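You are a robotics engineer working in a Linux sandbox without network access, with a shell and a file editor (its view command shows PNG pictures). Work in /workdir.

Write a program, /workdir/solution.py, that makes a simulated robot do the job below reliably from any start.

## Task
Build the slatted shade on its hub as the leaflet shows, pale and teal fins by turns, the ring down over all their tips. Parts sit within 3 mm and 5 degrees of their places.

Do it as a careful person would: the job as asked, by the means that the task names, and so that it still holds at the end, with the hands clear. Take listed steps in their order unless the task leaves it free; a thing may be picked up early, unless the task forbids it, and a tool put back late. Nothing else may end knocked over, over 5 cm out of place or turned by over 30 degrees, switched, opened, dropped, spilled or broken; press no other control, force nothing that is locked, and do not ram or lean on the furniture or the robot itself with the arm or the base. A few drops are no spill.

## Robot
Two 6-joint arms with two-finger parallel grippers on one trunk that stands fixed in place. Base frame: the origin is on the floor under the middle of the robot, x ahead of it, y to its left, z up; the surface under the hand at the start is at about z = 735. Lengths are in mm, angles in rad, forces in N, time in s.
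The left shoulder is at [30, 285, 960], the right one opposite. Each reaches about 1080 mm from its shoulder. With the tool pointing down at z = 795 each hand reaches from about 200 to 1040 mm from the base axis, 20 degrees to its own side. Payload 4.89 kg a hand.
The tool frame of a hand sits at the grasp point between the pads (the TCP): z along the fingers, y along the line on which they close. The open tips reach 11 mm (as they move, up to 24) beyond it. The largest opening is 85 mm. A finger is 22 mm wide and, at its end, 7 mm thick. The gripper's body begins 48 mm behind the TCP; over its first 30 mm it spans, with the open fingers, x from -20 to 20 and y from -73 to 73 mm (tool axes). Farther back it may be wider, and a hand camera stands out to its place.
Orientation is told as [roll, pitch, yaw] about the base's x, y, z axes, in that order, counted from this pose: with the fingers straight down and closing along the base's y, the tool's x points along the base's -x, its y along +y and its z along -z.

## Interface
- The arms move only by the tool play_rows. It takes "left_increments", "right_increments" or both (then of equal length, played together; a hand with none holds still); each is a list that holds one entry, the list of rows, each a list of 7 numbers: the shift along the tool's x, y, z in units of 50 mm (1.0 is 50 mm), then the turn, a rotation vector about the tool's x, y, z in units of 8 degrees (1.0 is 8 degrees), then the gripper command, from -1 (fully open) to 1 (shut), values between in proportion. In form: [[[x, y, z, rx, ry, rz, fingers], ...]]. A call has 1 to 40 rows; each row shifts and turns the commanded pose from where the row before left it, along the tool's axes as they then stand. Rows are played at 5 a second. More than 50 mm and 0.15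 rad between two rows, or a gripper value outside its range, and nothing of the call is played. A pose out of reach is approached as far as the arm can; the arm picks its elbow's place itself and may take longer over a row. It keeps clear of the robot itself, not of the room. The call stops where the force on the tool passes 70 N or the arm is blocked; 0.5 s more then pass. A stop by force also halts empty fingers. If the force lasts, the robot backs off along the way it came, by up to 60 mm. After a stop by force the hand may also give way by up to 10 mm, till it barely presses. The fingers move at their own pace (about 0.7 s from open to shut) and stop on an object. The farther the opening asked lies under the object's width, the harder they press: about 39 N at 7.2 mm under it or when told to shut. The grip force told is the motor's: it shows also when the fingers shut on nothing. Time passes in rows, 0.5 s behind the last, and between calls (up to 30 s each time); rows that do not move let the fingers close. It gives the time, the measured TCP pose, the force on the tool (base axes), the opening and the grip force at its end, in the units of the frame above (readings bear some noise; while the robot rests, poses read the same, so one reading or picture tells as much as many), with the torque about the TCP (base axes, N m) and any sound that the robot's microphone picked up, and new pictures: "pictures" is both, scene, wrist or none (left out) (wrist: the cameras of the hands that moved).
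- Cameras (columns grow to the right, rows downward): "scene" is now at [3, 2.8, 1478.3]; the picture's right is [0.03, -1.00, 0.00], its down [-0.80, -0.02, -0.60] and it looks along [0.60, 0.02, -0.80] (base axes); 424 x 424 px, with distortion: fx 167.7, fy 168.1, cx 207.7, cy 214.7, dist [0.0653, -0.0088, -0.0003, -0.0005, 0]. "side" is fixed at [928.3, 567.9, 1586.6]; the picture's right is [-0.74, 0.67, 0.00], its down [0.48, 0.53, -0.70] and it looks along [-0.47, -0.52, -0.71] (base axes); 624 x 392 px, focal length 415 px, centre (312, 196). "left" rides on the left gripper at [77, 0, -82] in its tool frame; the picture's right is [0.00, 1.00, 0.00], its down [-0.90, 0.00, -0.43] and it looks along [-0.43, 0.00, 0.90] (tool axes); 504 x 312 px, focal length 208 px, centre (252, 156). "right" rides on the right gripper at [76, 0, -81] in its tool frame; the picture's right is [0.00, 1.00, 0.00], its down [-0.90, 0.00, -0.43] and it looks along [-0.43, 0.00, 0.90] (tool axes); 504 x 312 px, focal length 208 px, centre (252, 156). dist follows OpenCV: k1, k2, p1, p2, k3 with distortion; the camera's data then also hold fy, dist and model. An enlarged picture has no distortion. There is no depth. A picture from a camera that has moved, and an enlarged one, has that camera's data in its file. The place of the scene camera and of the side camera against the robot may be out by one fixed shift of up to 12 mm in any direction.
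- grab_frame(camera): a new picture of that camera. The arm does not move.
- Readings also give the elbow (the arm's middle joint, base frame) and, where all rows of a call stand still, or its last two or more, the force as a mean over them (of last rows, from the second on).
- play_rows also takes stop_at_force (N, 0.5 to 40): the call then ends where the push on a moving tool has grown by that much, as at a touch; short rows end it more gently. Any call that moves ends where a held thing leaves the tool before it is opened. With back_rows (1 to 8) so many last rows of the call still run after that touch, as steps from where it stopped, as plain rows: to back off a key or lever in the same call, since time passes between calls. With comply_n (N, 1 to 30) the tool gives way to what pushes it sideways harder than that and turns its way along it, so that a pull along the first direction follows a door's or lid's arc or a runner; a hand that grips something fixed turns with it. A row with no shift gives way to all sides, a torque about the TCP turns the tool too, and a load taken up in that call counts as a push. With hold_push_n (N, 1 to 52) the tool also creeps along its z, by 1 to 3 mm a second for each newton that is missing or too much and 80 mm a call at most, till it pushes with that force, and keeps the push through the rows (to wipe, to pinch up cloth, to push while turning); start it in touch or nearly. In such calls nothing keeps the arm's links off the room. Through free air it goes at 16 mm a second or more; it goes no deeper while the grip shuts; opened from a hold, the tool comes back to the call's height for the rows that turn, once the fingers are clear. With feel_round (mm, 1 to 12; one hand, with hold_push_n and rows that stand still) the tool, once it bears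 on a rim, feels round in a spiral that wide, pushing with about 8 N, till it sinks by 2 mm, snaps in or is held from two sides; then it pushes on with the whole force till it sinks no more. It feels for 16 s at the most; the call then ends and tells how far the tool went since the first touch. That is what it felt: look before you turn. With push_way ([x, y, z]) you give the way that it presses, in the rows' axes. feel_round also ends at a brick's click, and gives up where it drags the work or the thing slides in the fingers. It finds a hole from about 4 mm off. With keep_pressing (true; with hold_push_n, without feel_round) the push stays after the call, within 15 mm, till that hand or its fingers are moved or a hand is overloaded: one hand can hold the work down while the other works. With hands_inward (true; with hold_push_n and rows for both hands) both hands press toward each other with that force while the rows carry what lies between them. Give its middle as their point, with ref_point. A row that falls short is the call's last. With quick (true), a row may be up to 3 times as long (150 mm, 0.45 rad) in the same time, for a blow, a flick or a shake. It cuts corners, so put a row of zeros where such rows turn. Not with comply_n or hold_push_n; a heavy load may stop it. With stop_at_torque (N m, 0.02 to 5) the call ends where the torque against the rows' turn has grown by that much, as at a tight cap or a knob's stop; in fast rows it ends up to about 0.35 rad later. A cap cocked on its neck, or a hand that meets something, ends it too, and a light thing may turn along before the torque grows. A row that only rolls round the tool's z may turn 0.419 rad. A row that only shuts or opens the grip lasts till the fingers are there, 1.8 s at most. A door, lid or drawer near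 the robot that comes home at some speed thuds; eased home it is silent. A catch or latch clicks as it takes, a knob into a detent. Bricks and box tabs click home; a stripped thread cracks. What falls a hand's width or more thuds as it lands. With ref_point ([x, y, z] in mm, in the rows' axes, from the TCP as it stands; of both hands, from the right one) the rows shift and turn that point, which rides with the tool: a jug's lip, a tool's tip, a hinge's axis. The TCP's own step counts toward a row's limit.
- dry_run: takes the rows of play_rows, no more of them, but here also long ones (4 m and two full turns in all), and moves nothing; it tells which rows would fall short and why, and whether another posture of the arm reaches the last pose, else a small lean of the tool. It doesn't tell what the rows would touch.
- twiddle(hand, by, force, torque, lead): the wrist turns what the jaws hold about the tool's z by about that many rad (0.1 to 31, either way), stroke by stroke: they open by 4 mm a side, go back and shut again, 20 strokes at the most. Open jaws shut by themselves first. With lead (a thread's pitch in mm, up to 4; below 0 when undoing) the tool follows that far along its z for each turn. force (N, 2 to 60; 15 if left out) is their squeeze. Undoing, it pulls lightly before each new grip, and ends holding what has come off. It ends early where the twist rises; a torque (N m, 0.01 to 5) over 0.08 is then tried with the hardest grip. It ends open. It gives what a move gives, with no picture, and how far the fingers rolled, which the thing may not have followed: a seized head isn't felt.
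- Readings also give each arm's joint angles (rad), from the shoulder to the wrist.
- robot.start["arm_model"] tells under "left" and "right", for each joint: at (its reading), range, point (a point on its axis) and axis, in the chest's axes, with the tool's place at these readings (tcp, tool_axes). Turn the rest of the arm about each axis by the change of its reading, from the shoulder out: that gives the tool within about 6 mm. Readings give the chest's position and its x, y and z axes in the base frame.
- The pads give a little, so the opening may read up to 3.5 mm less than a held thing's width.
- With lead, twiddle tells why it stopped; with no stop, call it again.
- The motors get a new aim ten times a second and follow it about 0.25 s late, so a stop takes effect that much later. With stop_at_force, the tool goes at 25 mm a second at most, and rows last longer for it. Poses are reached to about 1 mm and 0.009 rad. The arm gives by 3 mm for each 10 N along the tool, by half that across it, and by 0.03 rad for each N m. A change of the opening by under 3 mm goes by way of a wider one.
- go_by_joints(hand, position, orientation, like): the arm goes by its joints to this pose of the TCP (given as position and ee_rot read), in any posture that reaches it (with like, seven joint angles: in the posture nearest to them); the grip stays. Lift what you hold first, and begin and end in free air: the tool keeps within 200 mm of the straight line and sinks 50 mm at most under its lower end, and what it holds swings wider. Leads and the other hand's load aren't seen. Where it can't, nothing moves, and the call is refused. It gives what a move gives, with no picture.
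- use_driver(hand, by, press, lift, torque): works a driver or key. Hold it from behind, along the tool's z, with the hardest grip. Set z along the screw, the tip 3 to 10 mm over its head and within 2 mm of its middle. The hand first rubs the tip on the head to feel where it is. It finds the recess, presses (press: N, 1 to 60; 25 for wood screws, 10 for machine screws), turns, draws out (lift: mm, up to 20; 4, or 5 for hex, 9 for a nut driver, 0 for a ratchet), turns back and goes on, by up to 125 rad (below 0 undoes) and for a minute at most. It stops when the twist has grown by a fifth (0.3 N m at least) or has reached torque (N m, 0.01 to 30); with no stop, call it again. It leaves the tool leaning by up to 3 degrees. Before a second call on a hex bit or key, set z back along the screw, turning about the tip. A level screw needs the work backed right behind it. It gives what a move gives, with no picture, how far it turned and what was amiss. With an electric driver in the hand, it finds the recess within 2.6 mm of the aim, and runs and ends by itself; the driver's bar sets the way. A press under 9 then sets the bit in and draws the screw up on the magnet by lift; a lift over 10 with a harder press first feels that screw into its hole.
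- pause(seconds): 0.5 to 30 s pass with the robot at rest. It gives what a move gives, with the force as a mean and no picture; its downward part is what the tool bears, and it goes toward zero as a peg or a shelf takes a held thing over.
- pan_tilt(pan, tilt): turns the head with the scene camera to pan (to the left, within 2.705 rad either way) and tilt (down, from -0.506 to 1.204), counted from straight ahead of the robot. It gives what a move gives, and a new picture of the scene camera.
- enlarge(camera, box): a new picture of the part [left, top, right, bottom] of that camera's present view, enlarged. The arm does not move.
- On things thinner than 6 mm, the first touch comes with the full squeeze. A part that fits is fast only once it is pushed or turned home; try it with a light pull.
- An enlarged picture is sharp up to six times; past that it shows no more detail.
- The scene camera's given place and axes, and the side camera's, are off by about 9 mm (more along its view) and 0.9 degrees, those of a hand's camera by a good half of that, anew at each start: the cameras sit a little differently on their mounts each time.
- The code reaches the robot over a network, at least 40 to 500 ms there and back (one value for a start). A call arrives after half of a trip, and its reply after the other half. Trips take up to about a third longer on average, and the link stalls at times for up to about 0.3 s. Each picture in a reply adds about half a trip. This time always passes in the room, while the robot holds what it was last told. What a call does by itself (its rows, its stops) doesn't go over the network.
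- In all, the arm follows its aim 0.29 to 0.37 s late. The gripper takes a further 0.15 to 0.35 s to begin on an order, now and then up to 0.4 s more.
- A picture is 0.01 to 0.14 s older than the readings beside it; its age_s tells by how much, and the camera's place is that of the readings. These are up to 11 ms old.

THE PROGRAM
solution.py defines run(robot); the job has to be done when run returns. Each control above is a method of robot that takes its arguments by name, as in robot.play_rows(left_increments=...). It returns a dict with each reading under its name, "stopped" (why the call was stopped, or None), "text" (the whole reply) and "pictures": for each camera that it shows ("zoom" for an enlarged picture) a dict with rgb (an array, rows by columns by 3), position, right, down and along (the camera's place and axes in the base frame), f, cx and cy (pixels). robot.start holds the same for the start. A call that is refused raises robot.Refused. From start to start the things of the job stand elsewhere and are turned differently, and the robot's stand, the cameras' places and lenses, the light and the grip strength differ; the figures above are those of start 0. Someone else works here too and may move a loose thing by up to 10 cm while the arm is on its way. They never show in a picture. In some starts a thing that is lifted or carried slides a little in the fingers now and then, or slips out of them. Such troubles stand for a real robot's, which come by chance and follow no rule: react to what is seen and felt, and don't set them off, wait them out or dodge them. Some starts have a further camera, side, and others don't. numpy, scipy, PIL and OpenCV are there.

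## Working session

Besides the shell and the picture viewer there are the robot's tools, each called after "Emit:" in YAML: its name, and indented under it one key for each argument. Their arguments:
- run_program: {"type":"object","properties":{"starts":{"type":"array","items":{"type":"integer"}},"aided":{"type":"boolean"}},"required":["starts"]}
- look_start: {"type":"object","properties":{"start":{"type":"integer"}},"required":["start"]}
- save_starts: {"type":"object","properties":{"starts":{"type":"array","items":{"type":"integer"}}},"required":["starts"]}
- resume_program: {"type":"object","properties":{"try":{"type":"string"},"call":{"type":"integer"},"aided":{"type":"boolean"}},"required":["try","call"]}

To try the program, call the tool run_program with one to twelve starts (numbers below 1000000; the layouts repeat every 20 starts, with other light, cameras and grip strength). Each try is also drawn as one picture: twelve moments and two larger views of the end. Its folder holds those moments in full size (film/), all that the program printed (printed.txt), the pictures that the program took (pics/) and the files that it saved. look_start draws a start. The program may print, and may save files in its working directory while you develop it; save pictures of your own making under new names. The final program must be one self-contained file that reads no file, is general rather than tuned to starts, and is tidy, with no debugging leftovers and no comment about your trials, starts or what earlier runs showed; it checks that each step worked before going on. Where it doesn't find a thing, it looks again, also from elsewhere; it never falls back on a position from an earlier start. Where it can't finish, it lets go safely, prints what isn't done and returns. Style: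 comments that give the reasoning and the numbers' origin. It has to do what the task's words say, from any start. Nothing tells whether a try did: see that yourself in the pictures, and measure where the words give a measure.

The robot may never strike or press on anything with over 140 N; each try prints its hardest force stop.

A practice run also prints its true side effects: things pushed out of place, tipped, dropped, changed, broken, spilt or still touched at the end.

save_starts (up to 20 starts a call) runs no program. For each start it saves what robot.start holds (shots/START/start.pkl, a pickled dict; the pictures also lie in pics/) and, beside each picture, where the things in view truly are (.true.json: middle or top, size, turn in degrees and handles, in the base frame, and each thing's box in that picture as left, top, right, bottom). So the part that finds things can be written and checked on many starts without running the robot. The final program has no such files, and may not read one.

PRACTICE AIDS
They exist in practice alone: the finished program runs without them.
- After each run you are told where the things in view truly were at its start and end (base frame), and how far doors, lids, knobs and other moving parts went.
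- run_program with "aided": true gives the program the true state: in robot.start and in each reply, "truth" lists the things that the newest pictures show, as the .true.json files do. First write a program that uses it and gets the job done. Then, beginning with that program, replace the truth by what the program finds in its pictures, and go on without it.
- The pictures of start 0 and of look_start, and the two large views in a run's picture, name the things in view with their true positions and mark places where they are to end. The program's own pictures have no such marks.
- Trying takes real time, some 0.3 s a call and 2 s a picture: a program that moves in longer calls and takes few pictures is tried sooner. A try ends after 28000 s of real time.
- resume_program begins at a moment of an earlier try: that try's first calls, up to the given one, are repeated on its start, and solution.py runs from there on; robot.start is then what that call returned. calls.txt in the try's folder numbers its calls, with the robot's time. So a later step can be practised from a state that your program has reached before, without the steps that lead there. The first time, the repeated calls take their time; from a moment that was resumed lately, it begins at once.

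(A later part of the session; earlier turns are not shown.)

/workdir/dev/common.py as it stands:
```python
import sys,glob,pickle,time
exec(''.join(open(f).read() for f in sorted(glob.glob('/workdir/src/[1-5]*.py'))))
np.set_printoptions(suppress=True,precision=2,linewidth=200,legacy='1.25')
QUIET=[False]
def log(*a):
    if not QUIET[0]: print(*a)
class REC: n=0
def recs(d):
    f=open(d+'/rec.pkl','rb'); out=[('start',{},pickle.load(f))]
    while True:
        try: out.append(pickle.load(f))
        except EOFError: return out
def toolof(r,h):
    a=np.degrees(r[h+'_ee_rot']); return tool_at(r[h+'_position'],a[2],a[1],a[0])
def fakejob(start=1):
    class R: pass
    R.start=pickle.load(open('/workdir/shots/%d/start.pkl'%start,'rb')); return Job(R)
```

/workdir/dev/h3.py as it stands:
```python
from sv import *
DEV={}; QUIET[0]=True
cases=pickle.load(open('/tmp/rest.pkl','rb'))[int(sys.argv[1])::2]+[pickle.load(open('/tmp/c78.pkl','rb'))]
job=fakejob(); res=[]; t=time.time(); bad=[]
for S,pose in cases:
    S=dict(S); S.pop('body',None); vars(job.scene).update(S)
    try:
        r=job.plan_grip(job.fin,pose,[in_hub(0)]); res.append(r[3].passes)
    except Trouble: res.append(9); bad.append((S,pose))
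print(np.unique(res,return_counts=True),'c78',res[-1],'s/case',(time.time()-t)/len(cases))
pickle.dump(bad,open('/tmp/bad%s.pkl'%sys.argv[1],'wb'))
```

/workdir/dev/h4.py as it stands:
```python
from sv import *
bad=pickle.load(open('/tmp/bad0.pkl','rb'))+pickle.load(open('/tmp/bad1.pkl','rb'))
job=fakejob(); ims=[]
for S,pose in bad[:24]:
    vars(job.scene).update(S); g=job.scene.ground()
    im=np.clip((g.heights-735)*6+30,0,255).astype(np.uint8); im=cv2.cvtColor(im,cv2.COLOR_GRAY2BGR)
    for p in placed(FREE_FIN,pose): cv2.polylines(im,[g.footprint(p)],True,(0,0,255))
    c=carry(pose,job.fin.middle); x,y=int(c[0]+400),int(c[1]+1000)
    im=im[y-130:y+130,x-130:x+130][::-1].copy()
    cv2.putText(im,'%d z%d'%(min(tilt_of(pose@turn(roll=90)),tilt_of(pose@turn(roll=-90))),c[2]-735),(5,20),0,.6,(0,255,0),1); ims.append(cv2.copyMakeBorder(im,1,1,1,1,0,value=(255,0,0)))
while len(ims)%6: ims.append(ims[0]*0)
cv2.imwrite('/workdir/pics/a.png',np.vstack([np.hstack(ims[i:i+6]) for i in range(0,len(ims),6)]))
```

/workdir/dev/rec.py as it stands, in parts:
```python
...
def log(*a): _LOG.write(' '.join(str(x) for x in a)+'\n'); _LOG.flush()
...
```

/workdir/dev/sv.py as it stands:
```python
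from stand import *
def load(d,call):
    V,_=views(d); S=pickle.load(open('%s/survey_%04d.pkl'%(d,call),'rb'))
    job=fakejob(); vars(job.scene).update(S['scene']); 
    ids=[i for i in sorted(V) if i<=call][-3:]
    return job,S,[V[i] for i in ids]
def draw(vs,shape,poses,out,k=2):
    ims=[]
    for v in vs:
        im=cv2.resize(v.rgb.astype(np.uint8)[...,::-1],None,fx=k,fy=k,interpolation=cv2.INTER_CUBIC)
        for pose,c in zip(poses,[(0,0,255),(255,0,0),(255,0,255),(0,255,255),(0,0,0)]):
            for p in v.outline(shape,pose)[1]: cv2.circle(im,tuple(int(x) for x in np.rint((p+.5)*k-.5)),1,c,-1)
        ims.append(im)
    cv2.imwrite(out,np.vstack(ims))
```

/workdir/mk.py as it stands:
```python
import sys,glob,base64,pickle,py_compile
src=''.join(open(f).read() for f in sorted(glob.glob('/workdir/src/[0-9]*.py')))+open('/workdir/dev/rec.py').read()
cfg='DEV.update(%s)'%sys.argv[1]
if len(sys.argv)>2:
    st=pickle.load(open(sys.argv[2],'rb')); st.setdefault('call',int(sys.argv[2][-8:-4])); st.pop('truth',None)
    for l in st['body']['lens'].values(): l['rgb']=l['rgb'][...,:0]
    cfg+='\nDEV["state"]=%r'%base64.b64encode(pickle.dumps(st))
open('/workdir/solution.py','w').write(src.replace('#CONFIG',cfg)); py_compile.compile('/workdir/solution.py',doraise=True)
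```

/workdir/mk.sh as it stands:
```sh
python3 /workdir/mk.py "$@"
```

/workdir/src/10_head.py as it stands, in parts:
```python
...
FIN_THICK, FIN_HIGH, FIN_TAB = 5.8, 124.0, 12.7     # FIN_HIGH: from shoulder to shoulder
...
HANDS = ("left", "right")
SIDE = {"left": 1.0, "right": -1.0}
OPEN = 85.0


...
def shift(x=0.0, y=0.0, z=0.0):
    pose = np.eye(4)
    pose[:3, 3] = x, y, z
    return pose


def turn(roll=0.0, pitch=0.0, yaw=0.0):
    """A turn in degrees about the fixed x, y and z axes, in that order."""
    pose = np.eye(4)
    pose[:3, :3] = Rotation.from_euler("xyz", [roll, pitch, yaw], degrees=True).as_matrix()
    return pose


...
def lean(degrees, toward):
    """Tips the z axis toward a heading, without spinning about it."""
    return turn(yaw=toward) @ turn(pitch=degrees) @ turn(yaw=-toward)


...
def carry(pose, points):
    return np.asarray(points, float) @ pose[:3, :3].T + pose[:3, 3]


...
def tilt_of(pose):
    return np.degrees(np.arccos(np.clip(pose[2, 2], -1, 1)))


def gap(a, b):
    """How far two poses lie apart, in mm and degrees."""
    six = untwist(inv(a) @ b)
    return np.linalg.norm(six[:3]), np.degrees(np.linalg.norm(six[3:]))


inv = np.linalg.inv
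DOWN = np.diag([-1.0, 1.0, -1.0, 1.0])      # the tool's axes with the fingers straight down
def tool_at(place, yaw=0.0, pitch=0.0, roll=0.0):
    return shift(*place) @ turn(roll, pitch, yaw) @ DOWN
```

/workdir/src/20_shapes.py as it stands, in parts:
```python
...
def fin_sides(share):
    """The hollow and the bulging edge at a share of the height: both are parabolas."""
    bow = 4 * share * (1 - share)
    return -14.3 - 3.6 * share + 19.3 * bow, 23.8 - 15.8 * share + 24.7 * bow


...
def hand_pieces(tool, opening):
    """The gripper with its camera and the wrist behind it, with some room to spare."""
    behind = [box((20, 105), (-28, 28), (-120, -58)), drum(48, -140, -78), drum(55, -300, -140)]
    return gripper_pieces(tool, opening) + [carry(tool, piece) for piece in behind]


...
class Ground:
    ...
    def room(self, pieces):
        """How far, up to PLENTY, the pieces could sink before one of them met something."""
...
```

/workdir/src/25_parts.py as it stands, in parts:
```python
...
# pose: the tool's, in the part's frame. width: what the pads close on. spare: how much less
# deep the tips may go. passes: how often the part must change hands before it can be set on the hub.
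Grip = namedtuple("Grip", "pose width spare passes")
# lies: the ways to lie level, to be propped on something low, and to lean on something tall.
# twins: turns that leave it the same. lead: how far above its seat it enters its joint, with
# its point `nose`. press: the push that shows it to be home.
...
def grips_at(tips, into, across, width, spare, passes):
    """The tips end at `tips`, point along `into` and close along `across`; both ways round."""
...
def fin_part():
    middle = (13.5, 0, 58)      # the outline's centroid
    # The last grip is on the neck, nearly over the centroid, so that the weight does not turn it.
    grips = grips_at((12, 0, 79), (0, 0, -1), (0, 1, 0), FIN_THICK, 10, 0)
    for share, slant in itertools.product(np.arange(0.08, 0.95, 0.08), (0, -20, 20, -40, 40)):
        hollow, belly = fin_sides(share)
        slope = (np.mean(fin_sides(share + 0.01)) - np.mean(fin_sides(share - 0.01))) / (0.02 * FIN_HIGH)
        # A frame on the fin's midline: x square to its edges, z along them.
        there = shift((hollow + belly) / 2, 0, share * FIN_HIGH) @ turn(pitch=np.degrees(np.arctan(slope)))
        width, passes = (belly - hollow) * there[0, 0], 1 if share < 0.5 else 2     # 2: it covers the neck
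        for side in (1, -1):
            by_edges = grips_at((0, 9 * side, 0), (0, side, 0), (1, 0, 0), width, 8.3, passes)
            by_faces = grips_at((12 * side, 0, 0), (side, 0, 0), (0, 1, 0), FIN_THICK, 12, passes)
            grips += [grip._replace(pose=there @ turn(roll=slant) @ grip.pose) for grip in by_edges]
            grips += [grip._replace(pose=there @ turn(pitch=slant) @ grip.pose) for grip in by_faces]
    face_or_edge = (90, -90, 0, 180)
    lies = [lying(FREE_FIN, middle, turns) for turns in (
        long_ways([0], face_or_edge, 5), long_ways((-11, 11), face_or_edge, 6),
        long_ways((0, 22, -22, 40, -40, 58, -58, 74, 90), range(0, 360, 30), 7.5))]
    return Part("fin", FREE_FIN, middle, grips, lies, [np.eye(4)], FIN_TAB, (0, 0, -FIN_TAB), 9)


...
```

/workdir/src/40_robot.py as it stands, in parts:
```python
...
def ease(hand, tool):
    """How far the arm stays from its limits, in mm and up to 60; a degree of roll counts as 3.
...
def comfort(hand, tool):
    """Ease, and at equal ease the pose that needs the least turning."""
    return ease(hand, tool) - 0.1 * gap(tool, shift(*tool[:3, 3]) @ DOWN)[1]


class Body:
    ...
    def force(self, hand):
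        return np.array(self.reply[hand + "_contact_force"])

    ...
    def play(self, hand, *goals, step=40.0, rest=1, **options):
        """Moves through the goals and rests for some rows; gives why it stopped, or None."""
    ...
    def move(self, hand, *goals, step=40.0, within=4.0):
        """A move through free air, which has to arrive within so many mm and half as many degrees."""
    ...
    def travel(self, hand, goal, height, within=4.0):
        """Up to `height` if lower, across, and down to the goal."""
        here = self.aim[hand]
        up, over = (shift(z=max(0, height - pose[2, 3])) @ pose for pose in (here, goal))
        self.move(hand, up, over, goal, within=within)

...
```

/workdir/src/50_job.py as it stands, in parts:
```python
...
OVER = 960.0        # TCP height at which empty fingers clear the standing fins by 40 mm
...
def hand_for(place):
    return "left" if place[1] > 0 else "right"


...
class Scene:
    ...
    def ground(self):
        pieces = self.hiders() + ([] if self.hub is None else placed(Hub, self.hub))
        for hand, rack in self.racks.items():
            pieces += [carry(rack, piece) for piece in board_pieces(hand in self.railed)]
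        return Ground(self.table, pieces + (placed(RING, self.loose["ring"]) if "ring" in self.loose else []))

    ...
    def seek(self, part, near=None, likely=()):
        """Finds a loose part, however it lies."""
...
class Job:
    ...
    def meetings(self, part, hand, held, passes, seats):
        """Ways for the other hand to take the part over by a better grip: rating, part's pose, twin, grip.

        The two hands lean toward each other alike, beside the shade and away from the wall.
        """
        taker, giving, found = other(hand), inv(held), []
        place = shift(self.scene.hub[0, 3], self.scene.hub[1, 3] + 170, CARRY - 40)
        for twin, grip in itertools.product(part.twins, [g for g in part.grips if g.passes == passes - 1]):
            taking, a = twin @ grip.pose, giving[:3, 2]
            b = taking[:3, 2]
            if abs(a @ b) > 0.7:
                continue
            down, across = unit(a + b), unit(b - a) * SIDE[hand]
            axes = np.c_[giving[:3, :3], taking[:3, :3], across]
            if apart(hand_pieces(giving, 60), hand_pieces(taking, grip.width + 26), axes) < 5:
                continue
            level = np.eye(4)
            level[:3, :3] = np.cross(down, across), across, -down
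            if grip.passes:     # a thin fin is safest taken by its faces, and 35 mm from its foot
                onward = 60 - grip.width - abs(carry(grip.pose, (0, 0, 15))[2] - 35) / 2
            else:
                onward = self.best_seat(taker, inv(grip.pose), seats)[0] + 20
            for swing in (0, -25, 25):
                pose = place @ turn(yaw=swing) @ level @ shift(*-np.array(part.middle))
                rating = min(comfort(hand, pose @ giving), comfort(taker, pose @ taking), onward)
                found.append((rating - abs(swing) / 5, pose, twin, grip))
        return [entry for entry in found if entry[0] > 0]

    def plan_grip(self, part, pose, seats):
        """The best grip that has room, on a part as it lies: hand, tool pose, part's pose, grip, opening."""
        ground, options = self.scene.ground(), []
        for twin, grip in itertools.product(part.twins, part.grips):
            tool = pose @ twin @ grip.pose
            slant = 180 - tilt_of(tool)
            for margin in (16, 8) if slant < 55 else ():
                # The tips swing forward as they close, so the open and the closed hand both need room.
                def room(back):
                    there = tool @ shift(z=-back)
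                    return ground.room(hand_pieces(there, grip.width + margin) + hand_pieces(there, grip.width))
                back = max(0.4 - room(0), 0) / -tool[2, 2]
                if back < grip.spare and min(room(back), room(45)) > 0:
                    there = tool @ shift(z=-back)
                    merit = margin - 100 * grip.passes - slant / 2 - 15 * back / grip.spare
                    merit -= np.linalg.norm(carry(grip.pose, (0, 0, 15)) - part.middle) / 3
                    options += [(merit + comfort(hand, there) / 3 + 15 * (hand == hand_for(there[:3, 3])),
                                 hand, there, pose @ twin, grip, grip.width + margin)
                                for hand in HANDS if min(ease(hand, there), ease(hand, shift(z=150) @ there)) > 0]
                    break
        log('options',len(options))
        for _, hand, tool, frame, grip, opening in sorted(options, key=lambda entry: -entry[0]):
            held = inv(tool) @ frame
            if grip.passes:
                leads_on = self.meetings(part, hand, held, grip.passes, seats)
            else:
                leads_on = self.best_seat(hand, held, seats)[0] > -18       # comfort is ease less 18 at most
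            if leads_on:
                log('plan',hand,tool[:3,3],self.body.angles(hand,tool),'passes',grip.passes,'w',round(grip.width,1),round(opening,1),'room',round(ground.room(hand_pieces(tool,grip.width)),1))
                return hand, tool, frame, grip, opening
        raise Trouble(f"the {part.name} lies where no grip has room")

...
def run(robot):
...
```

View /workdir/pics/a.png

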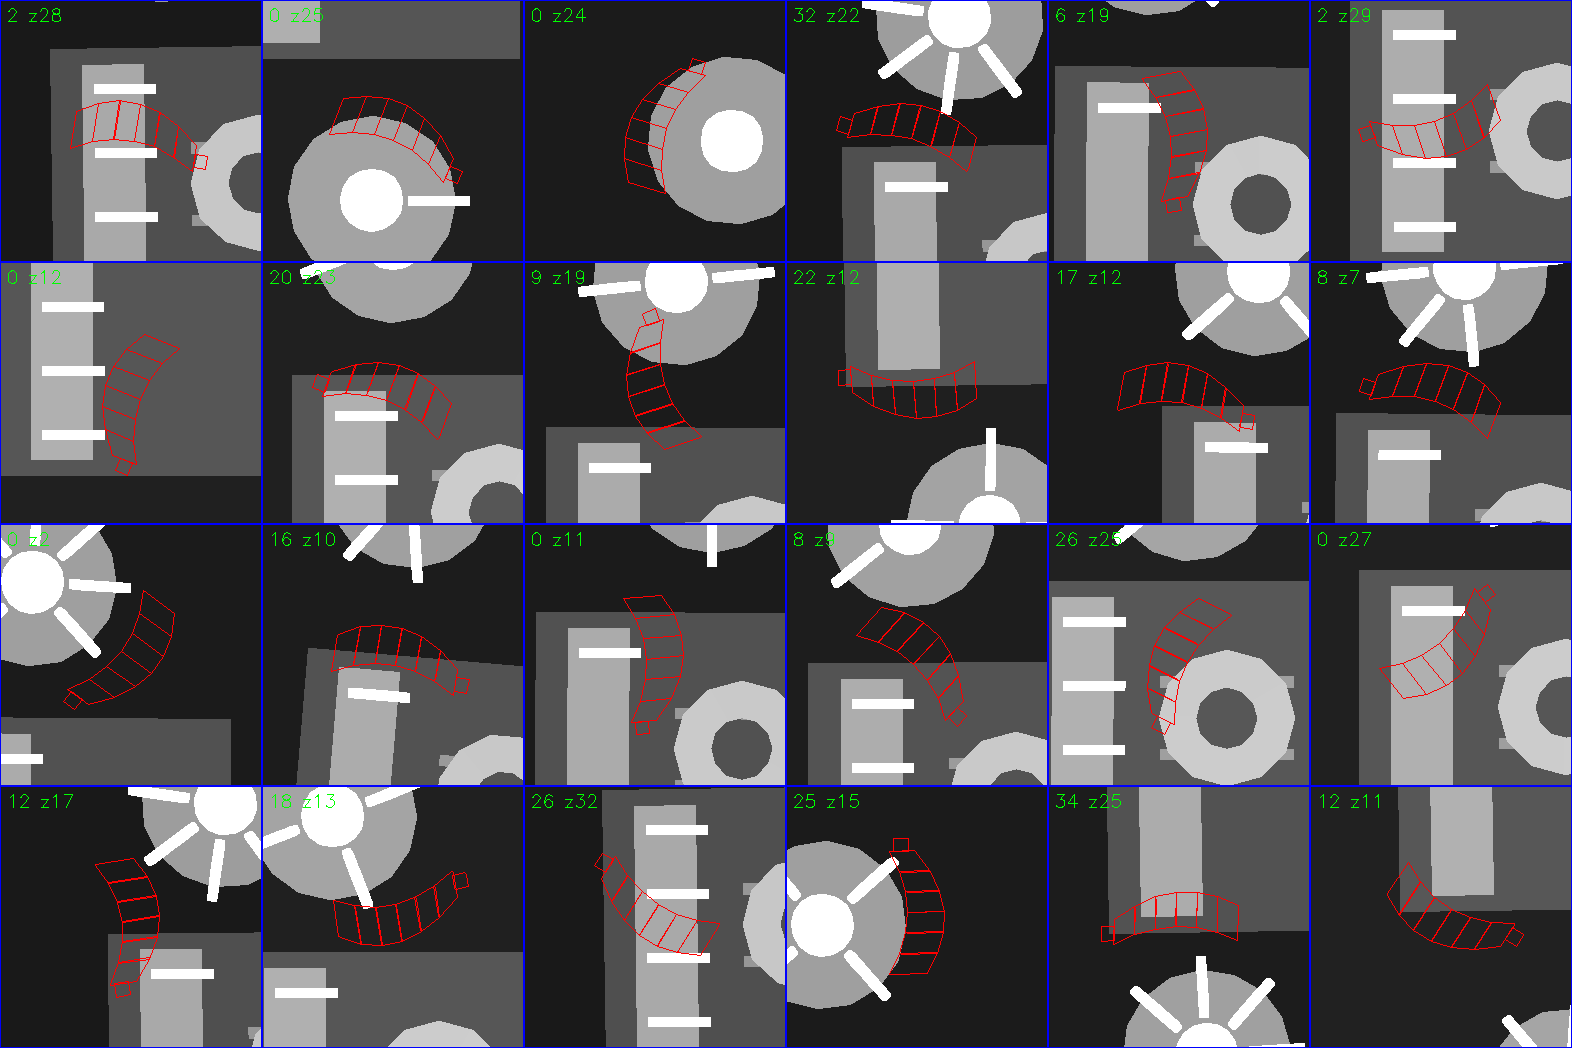

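```bash
cd /workdir/dev; cat > h5.py <<'EOF'
from sv import *
DEV={}; QUIET[0]=True
job=fakejob()
S,pose=pickle.load(open('/tmp/c78.pkl','rb')); S.pop('body'); vars(job.scene).update(S); g=job.scene.ground()
for grip in job.fin.grips:
    tool=pose@grip.pose; slant=180-tilt_of(tool)
    if slant<30:
        r=[np.round([g.room([p]) for p in hand_pieces(tool@shift(z=-8),grip.width+m)]).astype(int).tolist() for m in (8,0)]
        if min(r[0])>-12: print(np.round(grip.pose[:3,3]),round(slant),round(grip.width),*r)
EOF
python3 h5.py
cat > h6.py <<'EOF'
from sv import *
DEV={}; QUIET[0]=True
bad=pickle.load(open('/tmp/bad0.pkl','rb'))[:-1]+pickle.load(open('/tmp/bad1.pkl','rb'))
job=fakejob()
def variants(skews,leans,slants):
    grips=[]
    for share,slant,skew,ln in itertools.product(np.arange(0.08,0.95,0.08),slants,skews,leans):
        hollow, belly = fin_sides(share)
        slope = (np.mean(fin_sides(share + 0.01)) - np.mean(fin_sides(share - 0.01))) / (0.02 * FIN_HIGH)
        there = shift((hollow + belly) / 2, 0, share * FIN_HIGH) @ turn(pitch=np.degrees(np.arctan(slope)))
        width=(belly - hollow) * there[0, 0]
        a=np.radians(abs(skew)); w=width/np.cos(a)+22*np.tan(a)
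        for side in (1,-1):
            lost=w/2*np.sin(np.radians(abs(ln)))
            grips+=[gr._replace(pose=there@turn(pitch=skew)@turn(yaw=ln)@turn(roll=slant)@gr.pose) for gr in grips_at((0,9*side,0),(0,side,0),(1,0,0),w,8.3-lost,1)]
    return grips
for name,args in dict(slant=((0,),(0,),(-52,-30,-10,10,30,52)),skew20=((-20,20),(0,),(0,-20,20,-40,40)),skew35=((-35,35),(0,),(0,-20,20,-40,40)),lean=((0,),(-10,10),(0,-20,20,-40,40))).items():
    grips=variants(*args); res=''
    for S,pose in bad:
        vars(job.scene).update(S); g=job.scene.ground(); ok=0
        for grip in grips:
            tool=pose@grip.pose
            if 180-tilt_of(tool)<58:
                there=tool@shift(z=-grip.spare)
                if g.room(hand_pieces(there,grip.width+8))>0 and g.room(hand_pieces(there,grip.width))>0 and max(ease(h,there) for h in HANDS)>0: ok=1; break
        res+=str(ok)
    print(name,res,res.count('1'))
EOF
time python3 h6.py
```

```text
[21. 13. 40.] 22 38 [25, -3, 3, 3, -2, 6, 25, 25, 10, -9] [25, -2, 3, 5, 6, 5, 25, 25, 10, -9]
[22. 13. 50.] 22 38 [25, -3, 2, 4, 9, 7, 25, 25, 25, 5] [25, -2, 3, 5, 6, 17, 25, 25, 25, 5]
[22. 13. 60.] 22 38 [25, -3, 2, 3, 9, 6, 25, 25, 25, 9] [25, -2, 3, 12, 6, 17, 25, 25, 25, 9]
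[22. 13. 64.] 30 38 [25, -6, 0, 17, 5, 3, 25, 25, 25, 25] [25, -5, 0, 18, 3, 14, 25, 25, 25, 25]
[21. 13. 69.] 22 36 [25, -3, 2, 25, 8, 6, 25, 25, 25, 18] [25, -2, 3, 25, 6, 16, 25, 25, 25, 18]
[20. 13. 74.] 28 36 [25, -6, 3, 25, -5, 1, 19, 25, 25, 25] [25, 3, 2, 25, -4, 1, 20, 25, 25, 25]
[20. 13. 74.] 28 36 [25, -5, 1, 19, -6, 3, 25, 25, 25, 25] [25, -4, 1, 20, 3, 2, 25, 25, 25, 25]
[19. 14. 79.] 22 34 [25, -2, 3, 25, -2, 6, 25, 25, 25, 22] [25, -1, 4, 25, 5, 16, 25, 25, 25, 22]
[18. 13. 84.] 26 34 [25, -7, 3, 25, -3, 2, 22, 25, 25, 25] [25, 4, 2, 25, -3, 3, 22, 25, 25, 25]
[18. 13. 84.] 26 34 [25, -3, 2, 22, -7, 3, 25, 25, 25, 25] [25, -3, 3, 22, 4, 2, 25, 25, 25, 25]
[16. 14. 89.] 22 31 [25, 0, 5, 25, -2, 6, 25, 25, 25, 25] [25, 1, 6, 25, 5, 5, 25, 25, 25, 25]
[14. 13. 94.] 24 31 [25, -7, 3, 25, -1, 4, 25, 25, 25, 25] [25, 5, 2, 25, 0, 5, 25, 25, 25, 25]
[14. 13. 94.] 24 31 [25, -1, 4, 25, -7, 3, 25, 25, 25, 25] [25, 0, 5, 25, 5, 2, 25, 25, 25, 25]
[11. 14. 99.] 22 28 [25, -3, 6, 25, 1, 7, 25, 25, 25, 25] [25, -3, 5, 25, 2, 8, 25, 25, 25, 25]
[11. 14. 99.] 22 28 [25, 1, 7, 25, -3, 6, 25, 25, 25, 25] [25, 2, 8, 25, -3, 5, 25, 25, 25, 25]
[  9.  13. 104.] 23 28 [25, -6, 4, 25, 1, 7, 25, 25, 25, 25] [25, -6, 2, 25, 2, 8, 25, 25, 25, 25]
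[  9.  13. 104.] 23 28 [25, 1, 7, 25, -6, 4, 25, 25, 25, 25] [25, 2, 8, 25, -6, 2, 25, 25, 25, 25]
[  6.  14. 109.] 22 25 [25, -3, 6, 25, 4, 10, 25, 25, 25, 25] [25, 7, 5, 25, 5, 11, 25, 25, 25, 25]
[  6.  14. 109.] 22 25 [25, 4, 10, 25, -3, 6, 25, 25, 25, 25] [25, 5, 11, 25, 7, 5, 25, 25, 25, 25]
[  3.  14. 113.] 21 25 [25, -2, 6, 25, 5, 10, 25, 25, 25, 25] [25, 7, 6, 25, 5, 11, 25, 25, 25, 25]
[  3.  14. 113.] 21 25 [25, 5, 10, 25, -2, 6, 25, 25, 25, 25] [25, 5, 11, 25, 7, 6, 25, 25, 25, 25]
slant 1000100010001010100010110 9
skew20 1010101110101011100011111 16
skew35 1110111110101011110001111 18
lean 0011100111000001011010110 12
real	0m13.340s
user	0m13.382s
sys	0m0.120s
```

```bash
cd /workdir; python3 - <<'EOF'
s=open('src/25_parts.py').read()
s=s.replace('''# deep the tips may go. passes: how often the part must change hands before it can be set on the hub.
Grip = namedtuple("Grip", "pose width spare passes")
''','''# deep the tips may go. passes: how often the part must change hands before it can be set on the hub.
# skew: how the closing pads turn a part that they meet askew. wider: the opening that this adds.
Grip = namedtuple("Grip", "pose width spare passes skew wider", defaults=(np.eye(4), 0.0))
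''')
s=s.replace('''            grips += [grip._replace(pose=there @ turn(roll=slant) @ grip.pose) for grip in by_edges]
            grips += [grip._replace(pose=there @ turn(pitch=slant) @ grip.pose) for grip in by_faces]
''','''            grips += [grip._replace(pose=there @ turn(pitch=slant) @ grip.pose) for grip in by_faces]
            for grip, skew in itertools.product(by_edges, (0, -18, 18, -34, 34)):
                angle = np.radians(abs(skew))
                grips.append(grip._replace(pose=there @ turn(roll=slant) @ grip.pose,
                                           skew=there @ turn(pitch=skew) @ inv(there),
                                           wider=width / np.cos(angle) + FINGER_WIDE * np.tan(angle) - width))
''')
open('src/25_parts.py','w').write(s)
s=open('src/10_head.py').read()
s=s.replace("OPEN = 85.0\n","OPEN, FINGER_WIDE = 85.0, 22.0\n")
open('src/10_head.py','w').write(s)
s=open('src/50_job.py').read()
s=s.replace('''        for twin, grip in itertools.product(part.twins, [g for g in part.grips if g.passes == passes - 1]):
''','''        better = [grip for grip in part.grips if grip.passes == passes - 1 and not grip.wider]
        for twin, grip in itertools.product(part.twins, better):
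''')
a=s.index("        for twin, grip in itertools.product(part.twins, part.grips):"); b=s.index("        log('options'")
s=s[:a]+'''        for twin, grip in itertools.product(part.twins, part.grips):
            frame = pose @ twin @ grip.skew
            tool = frame @ grip.pose
            slant = 180 - tilt_of(tool)
            if DEV.get('skew') and grip.wider < DEV['skew'] and grip.passes: continue # log(
            if grip.passes == 1 and DEV.get('two'): continue # log(
            for margin in (16, 8) if slant < 55 else ():
                opening = grip.width + grip.wider + margin

                def room(back):     # the tips swing forward as they close, so both ends of that need room
                    there = tool @ shift(z=-back)
                    return ground.room(hand_pieces(there, opening) + hand_pieces(there, grip.width))
                back = max(0.4 - room(0), 0) / -tool[2, 2]
                if back < grip.spare and min(room(back), room(45)) > 0:
                    there = tool @ shift(z=-back)
                    merit = margin - 100 * grip.passes - 3 * grip.wider - slant / 2 - 15 * back / grip.spare
                    merit -= np.linalg.norm(carry(grip.pose, (0, 0, 15)) - part.middle) / 3
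                    options += [(merit + comfort(hand, there) / 3 + 15 * (hand == hand_for(there[:3, 3])),
                                 hand, there, frame, grip, opening)
                                for hand in HANDS if min(ease(hand, there), ease(hand, shift(z=150) @ there)) > 0]
                    break
'''+s[b:]
s=s.replace("'w',round(grip.width,1),round(opening,1),'room'","'w',round(grip.width,1),round(opening,1),'wider',round(grip.wider),'back',round(gap(tool,frame@grip.pose)[0],1),'room'")
open('src/50_job.py','w').write(s)
EOF
cd dev; export OMP_NUM_THREADS=1 OPENBLAS_NUM_THREADS=1; python3 h3.py 0 & python3 h3.py 1; wait; python3 h4.py
```

```text
Traceback (most recent call last):
Traceback (most recent call last):
  File "/workdir/dev/h3.py", line 8, in <module>
    r=job.plan_grip(job.fin,pose,[in_hub(0)]); res.append(r[3].passes)
  File "<string>", line 1171, in plan_grip
NameError: name 'DEV' is not defined
  File "/workdir/dev/h3.py", line 8, in <module>
    r=job.plan_grip(job.fin,pose,[in_hub(0)]); res.append(r[3].passes)
  File "<string>", line 1171, in plan_grip
NameError: name 'DEV' is not defined
```

View /workdir/pics/a.png

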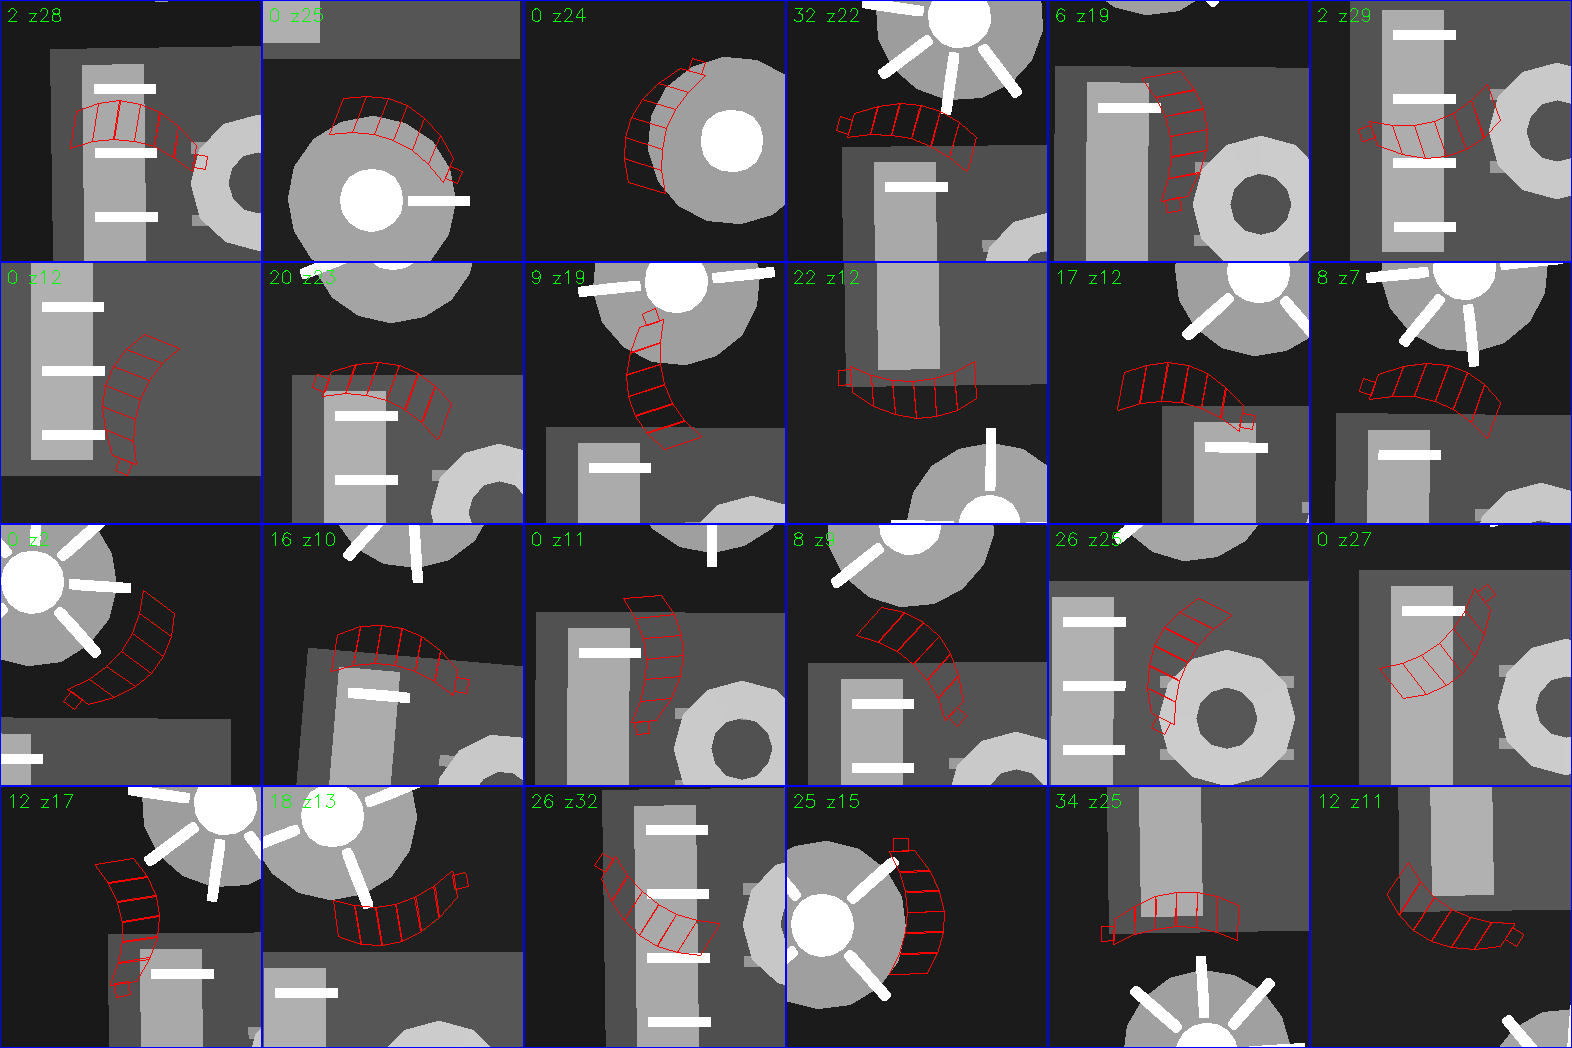

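```bash
cd /workdir/dev; echo 'DEV={}' >> common.py; sed -i 's/^DEV={}; QUIET/QUIET/' h3.py; sed -i 's/res.append(r\[3\].passes)/res.append(r[3].passes+10*(r[3].wider>0))/' h3.py; export OMP_NUM_THREADS=1 OPENBLAS_NUM_THREADS=1; python3 h3.py 0 & python3 h3.py 1; wait; python3 h4.py
```

```text
(array([ 1,  2,  9, 11, 12]), array([55,  4,  8, 10,  4])) c78 12 s/case 2.044108049369153
(array([ 1,  2,  9, 11, 12]), array([66,  2,  2,  8,  3])) c78 12 s/case 2.0538605289694702
```

View /workdir/pics/a.png

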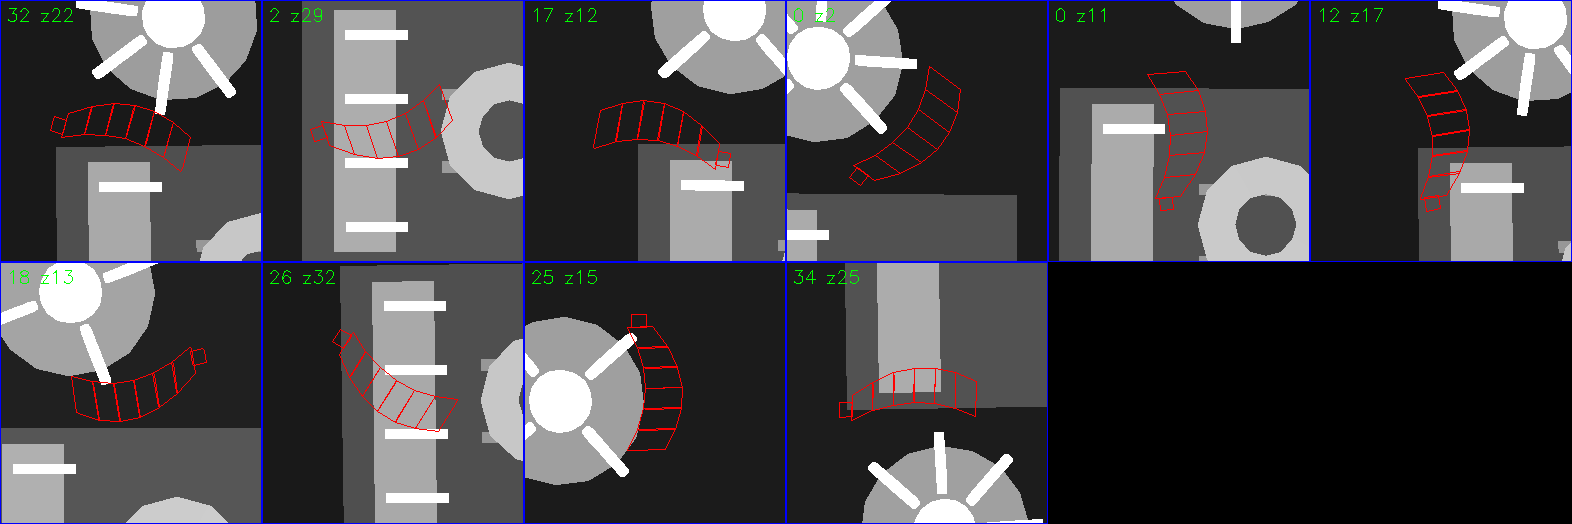

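```bash
cd /workdir; tail -22 runs/015_start78/log.txt | cut -c1-200; tail -8 runs/015_start78/calls.txt | cut -c1-150; cat runs/015_start78/calls.txt | sed -n '235,240p' | cut -c1-120
sh mk.sh "short=True,do='JOB.taken_from=st[\"pose\"]; JOB.put(JOB.fin,[in_hub(3)],partial(JOB.take_loose,JOB.fin,JOB.scene.seek(JOB.fin,None,[st[\"pose\"]])))'" runs/015_start78/examine_0237.pkl
```

```text
    self.steps()
    ~~~~~~~~~~^^
  File "solution.py", line 1469, in steps
    self.put_fins("teal", (1, 3, 5, 7))
    ~~~~~~~~~~~~~^^^^^^^^^^^^^^^^^^^^^^
  File "solution.py", line 1446, in put_fins
    self.put(self.fin, [in_hub(slot)], partial(self.take_from_rack, hand, index))
    ~~~~~~~~^^^^^^^^^^^^^^^^^^^^^^^^^^^^^^^^^^^^^^^^^^^^^^^^^^^^^^^^^^^^^^^^^^^^^
  File "solution.py", line 1525, in _put2
    try: _put(self,part,seats,take)
         ~~~~^^^^^^^^^^^^^^^^^^^^^^
  File "solution.py", line 1410, in put
    hand, held = take(seats)
                 ~~~~^^^^^^^
  File "solution.py", line 1243, in take_loose
    hand, tool, frame, grip, opening = self.plan_grip(part, pose, seats)
                                       ~~~~~~~~~~~~~~^^^^^^^^^^^^^^^^^^^
  File "solution.py", line 1179, in plan_grip
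    raise Trouble(f"the {part.name} lies where no grip has room")
<run_path>.Trouble: the fin lies where no grip has room

real time 818.7414908409119 cpu 36.1260486
231 520.4 s enlarge
232 544.3 s play_rows
233 544.5 s enlarge
234 549.4 s play_rows
235 549.5 s enlarge
236 554.4 s play_rows
237 554.5 s enlarge
238 560.0 s play_rows
235 549.5 s enlarge
236 554.4 s play_rows
237 554.5 s enlarge
238 560.0 s play_rows
```

```bash
cd /workdir; grep '^==' runs/015_start78/log.txt | tail -2; head -3 runs/015_start78/calls.txt
```

```text
== fin left 1 teal 5 -136 46 call 184
== fin left 2 teal 1 44 56 call 212
1 3.5 s play_rows
2 6.5 s play_rows
3 7.7 s pan_tilt
```

```bash
cd /workdir; sh mk.sh "short=True,do='JOB.taken_from=st[\"pose\"]; JOB.put(JOB.fin,[in_hub(1)],partial(JOB.take_loose,JOB.fin,JOB.scene.seek(JOB.fin,None,[st[\"pose\"]])))'" runs/015_start78/examine_0237.pkl
```

```text
(no output)
```

Emit:
resume_program:
  try: "015_start78"
  call: 237
  aided: true

```text
start 78: the program ran to its end; ended at 750 s after 64 calls; force stops 0; side effects: none; picture: runs/016_start78/film.png
truly, at the start (base frame, mm): slotted oak hub middle [585.0, 27.0, 750.0], turned -1.0 degrees; pale fin middle [513.0, 401.0, 821.0], turned 0.0 degrees; teal fin middle [513.0, 337.0, 821.0], turned 0.0 degrees; pale fin middle [513.0, 209.0, 821.0], turned 0.0 degrees; teal fin middle [513.0, 273.0, 821.0], turned 0.0 degrees; pale fin middle [499.0, -284.0, 821.0], turned 1.0 degrees; teal fin middle [497.0, -156.0, 821.0], turned 1.0 degrees; pale fin middle [498.0, -220.0, 821.0], turned 1.0 degrees; teal fin middle [500.0, -348.0, 821.0], turned 1.0 degrees; linen liner middle [421.0, 437.0, 792.0], turned -63.0 degrees; slotted oak ring middle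 [632.0, -250.0, 760.0], turned -89.0 degrees; liner board middle [586.0, 305.0, 747.0], turned -90.0 degrees; ring board middle [572.0, -251.0, 747.0], turned -89.0 degrees; slatted shade leaflet middle [960.0, 13.0, 868.0], turned -88.0 degrees
truly, at the end (base frame, mm): slotted oak hub middle [585.0, 27.0, 750.0], turned -1.0 degrees; pale fin middle [586.0, 94.0, 819.0], turned 89.0 degrees; teal fin middle [515.0, 180.0, 747.0], turned -86.0 degrees; pale fin middle [652.0, 26.0, 819.0], turned -1.0 degrees; teal fin middle [537.0, -20.0, 819.0], turned -136.0 degrees; pale fin middle [518.0, 28.0, 819.0], turned 180.0 degrees; teal fin middle [497.0, -156.0, 821.0], turned 1.0 degrees; pale fin middle [584.0, -40.0, 819.0], turned -91.0 degrees; teal fin middle [500.0, -348.0, 821.0], turned 1.0 degrees; linen liner middle [586.0, 27.0, 809.0], turned -60.0 degrees; slotted oak ring middle [632.0, -250.0, 760.0], turned -89.0 degrees; liner board middle [587.0, 310.0, 747.0], turned -90.0 degrees
TROUBLE the fin could not be taken
```

```bash
cd /workdir; grep -v '^  File\|^    [a-z~^]' runs/016_start78/log.txt | cut -c1-220; ls runs/016_start78/pics | head -40
```

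```text
examine fin [513.57 162.57 747.37] call 243
      truth [('teal fin', [510.0, 165.0, 746.0], -86.0, 91)]
   seen [513.73 162.64 747.93] 91 0.72 0.36
options 17
plan left [462.27 159.48 767.49] [22.29 -2.13  5.79] passes 2 w 25.2 61.3 wider 20 back 4.7 room 2.6
   stands Fin 0.41
   at grip [ 0.03 -0.48  0.91] False
gripped 0.5 33.3 [0.3 0.4 2. ] t 587.0 call 247
TAKE failed
examine fin [513.73 162.64 747.93] call 255
      truth [('teal fin', [514.0, 182.0, 747.0], -86.0, 90)]
   seen [518.48 179.29 747.56] 90 0.71 0.38
options 6
plan left [547.17 176.04 766.88] [  0.76   0.69 -13.69] passes 1 w 37.6 76.1 wider 23 back 6.3 room 0.4
   stands Fin 0.38
   at grip [-0.57 -1.74  0.62] False
gripped 0.2 33.8 [-0.7 -0.1 14.1] t 630.4 call 260
TAKE failed
examine fin [518.48 179.29 747.56] call 269
      truth [('teal fin', [516.0, 180.0, 747.0], -86.0, 90)]
   seen [520.09 178.02 747.86] 89 0.71 0.39
options 10
plan left [548.87 174.57 766.67] [1.43 0.73 2.23] passes 1 w 37.6 62.6 wider 9 back 6.0 room 0.4
   stands Fin 0.42
   at grip [-0.97 -1.57  9.23] True
TAKE failed
examine fin [520.09 178.02 747.86] call 279
      truth [('teal fin', [516.0, 180.0, 747.0], -86.0, 90)]
   seen [520.13 178.01 747.85] 89 0.7 0.4
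options 10
plan left [548.91 174.68 766.79] [1.08 0.76 2.25] passes 1 w 37.6 62.6 wider 9 back 6.1 room 0.4
   at grip [-0.01 -1.28  9.31] True
TAKE failed
examine fin [520.13 178.01 747.85] call 288
      truth [('teal fin', [516.0, 180.0, 747.0], -86.0, 90)]
   seen [519.9  177.78 747.79] 90 0.68 0.38
options 6
plan left [548.58 173.98 766.41] [  2.39   1.1  -13.67] passes 1 w 37.6 76.1 wider 23 back 5.7 room 0.4
   at grip [-0.08  0.12 -0.11] False
gripped 0.0 34.4 [-2.2 -1.1 18.6] t 722.7 call 291
TAKE failed
examine fin [519.9  177.78 747.79] call 300
      truth [('teal fin', [515.0, 180.0, 747.0], -86.0, 90)]
   seen [519.01 178.14 747.86] 90 0.7 0.38
Traceback (most recent call last):
<run_path>.Trouble: the fin could not be taken

real time 255.58568787574768 cpu 20.071909378
280_zoom.json
280_zoom.png
282_zoom.json
282_zoom.png
284_zoom.json
284_zoom.png
286_zoom.json
286_zoom.png
289_zoom.json
289_zoom.png
295_zoom.json
295_zoom.png
297_zoom.json
297_zoom.png
299_zoom.json
299_zoom.png
302_zoom.json
302_zoom.png
310_zoom.json
310_zoom.png
312_zoom.json
312_zoom.png
314_zoom.json
314_zoom.png
317_zoom.json
317_zoom.png
321_zoom.json
321_zoom.png
323_zoom.json
323_zoom.png
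325_zoom.json
325_zoom.png
331_zoom.json
331_zoom.png
333_zoom.json
333_zoom.png
335_zoom.json
335_zoom.png
343_zoom.json
343_zoom.png
```

View /workdir/runs/016_start78/film.png

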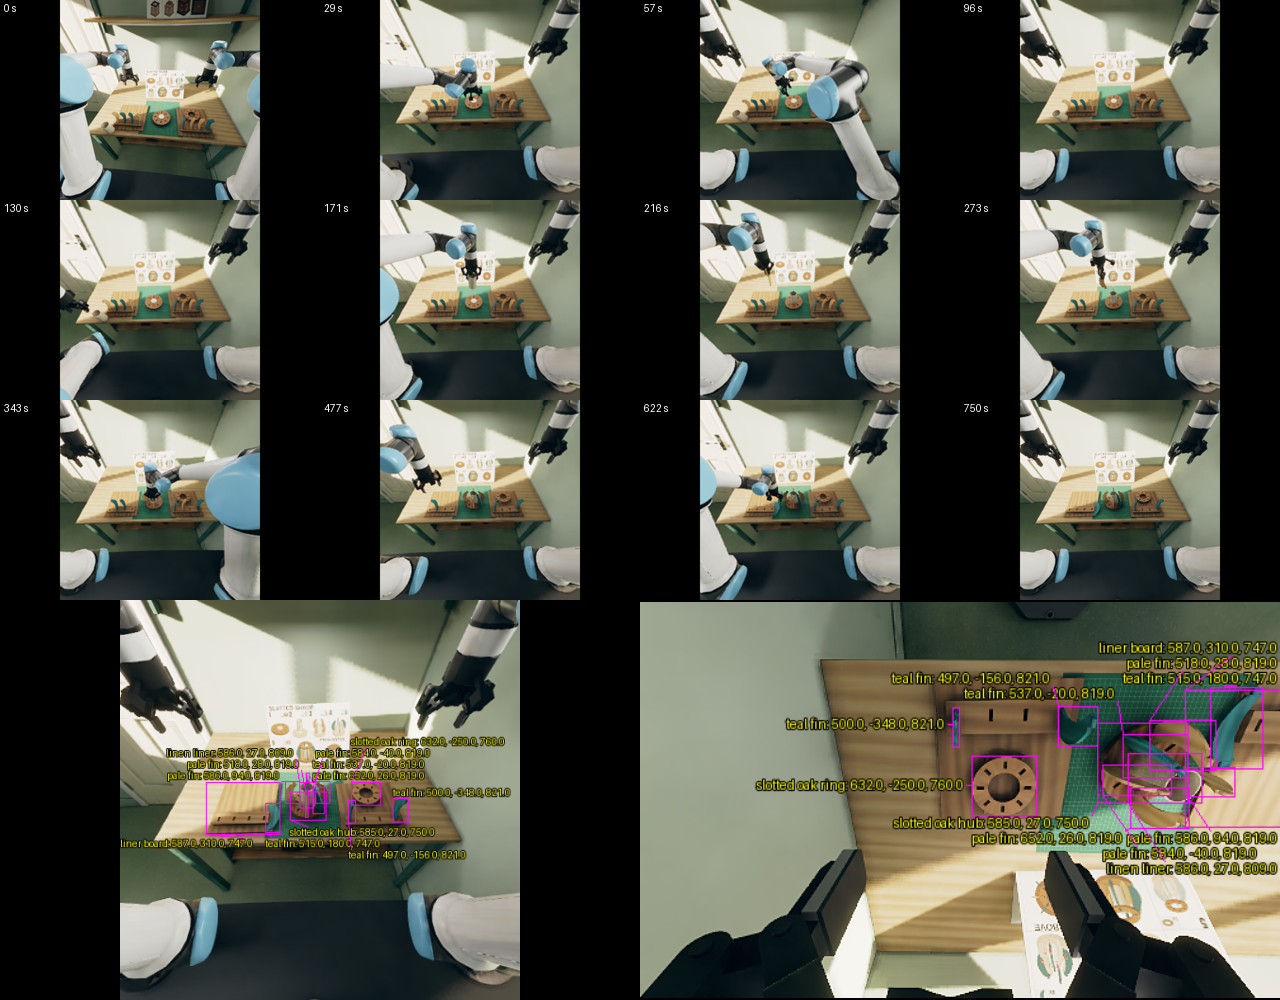

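```bash
cd /workdir; cat > /tmp/do.py <<'EOF'
b=JOB.body; sc=JOB.scene; pose=sc.seek(JOB.fin,None,[st["pose"]])
for share,way,pitch in ((0.45,(-5,-30,0),0),(0.2,(40,-10,0),-30),(0.7,(-30,10,0),30)):
    spot=carry(pose,(np.mean(fin_sides(share)),0,share*124))
    tool=tool_at(spot+(0,0,3),90,0,pitch)@shift(z=-24) if False else shift(*(spot+(0,0,3)))@lean(abs(pitch),180 if pitch>=0 else 90)@turn(yaw=-90)@DOWN@shift(z=-24)
    log('room',sc.ground().room(hand_pieces(tool,0)))
    if sc.ground().room(hand_pieces(tool,0))<-3: continue
    b.asked['left']=0
    b.travel('left',shift(z=25)@tool,OVER)
    t=b.play('left',shift(z=-8)@tool,step=2.5,stop_at_force=4)
    log('touch',t,(b.tool('left')-tool)[:3,3],b.force('left'))
    t=b.play('left',shift(*way)@b.aim['left'],step=4)
    log('dragged',t,b.force('left'))
    b.move('left',shift(z=40)@b.aim['left'],step=15)
    pose=sc.seek(JOB.fin,None,[shift(*way)@pose])
EOF
python3 - <<'EOF'
import subprocess
subprocess.run(['python3','/workdir/mk.py','short=True,do=%r'%open('/tmp/do.py').read(),'/workdir/runs/015_start78/examine_0237.pkl'])
EOF
cat > mkdo.sh <<'EOF'
python3 -c "
import subprocess,sys
subprocess.run(['python3','/workdir/mk.py','short=True,%s do=%r'%(sys.argv[2] if len(sys.argv)>2 else '',open('/tmp/do.py').read()),sys.argv[1]])" "$@"
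EOF
```

```text
(no output)
```

Emit:
resume_program:
  try: "015_start78"
  call: 237
  aided: true

```text
start 78: the program ran to its end; ended at 679 s after 36 calls; force stops 0; side effects: none; picture: runs/017_start78/film.png
truly, at the start (base frame, mm): slotted oak hub middle [585.0, 27.0, 750.0], turned -1.0 degrees; pale fin middle [513.0, 401.0, 821.0], turned 0.0 degrees; teal fin middle [513.0, 337.0, 821.0], turned 0.0 degrees; pale fin middle [513.0, 209.0, 821.0], turned 0.0 degrees; teal fin middle [513.0, 273.0, 821.0], turned 0.0 degrees; pale fin middle [499.0, -284.0, 821.0], turned 1.0 degrees; teal fin middle [497.0, -156.0, 821.0], turned 1.0 degrees; pale fin middle [498.0, -220.0, 821.0], turned 1.0 degrees; teal fin middle [500.0, -348.0, 821.0], turned 1.0 degrees; linen liner middle [421.0, 437.0, 792.0], turned -63.0 degrees; slotted oak ring middle [632.0, -250.0, 760.0], turned -89.0 degrees; liner board middle [586.0, 305.0, 747.0], turned -90.0 degrees; ring board middle [572.0, -251.0, 747.0], turned -89.0 degrees; slatted shade leaflet middle [960.0, 13.0, 868.0], turned -88.0 degrees
truly, at the end (base frame, mm): slotted oak hub middle [585.0, 27.0, 750.0], turned -1.0 degrees; pale fin middle [586.0, 94.0, 819.0], turned 89.0 degrees; teal fin middle [494.0, 168.0, 746.0], turned -86.0 degrees; pale fin middle [652.0, 26.0, 819.0], turned -1.0 degrees; teal fin middle [537.0, -20.0, 819.0], turned -136.0 degrees; pale fin middle [518.0, 28.0, 819.0], turned 180.0 degrees; teal fin middle [497.0, -156.0, 821.0], turned 1.0 degrees; pale fin middle [584.0, -40.0, 819.0], turned -91.0 degrees; teal fin middle [500.0, -348.0, 821.0], turned 1.0 degrees; linen liner middle [586.0, 27.0, 809.0], turned -60.0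 degrees; slotted oak ring middle [632.0, -250.0, 760.0], turned -89.0 degrees; liner board middle [586.0, 305.0, 747.0], turned -90.0 degrees
DONE
```

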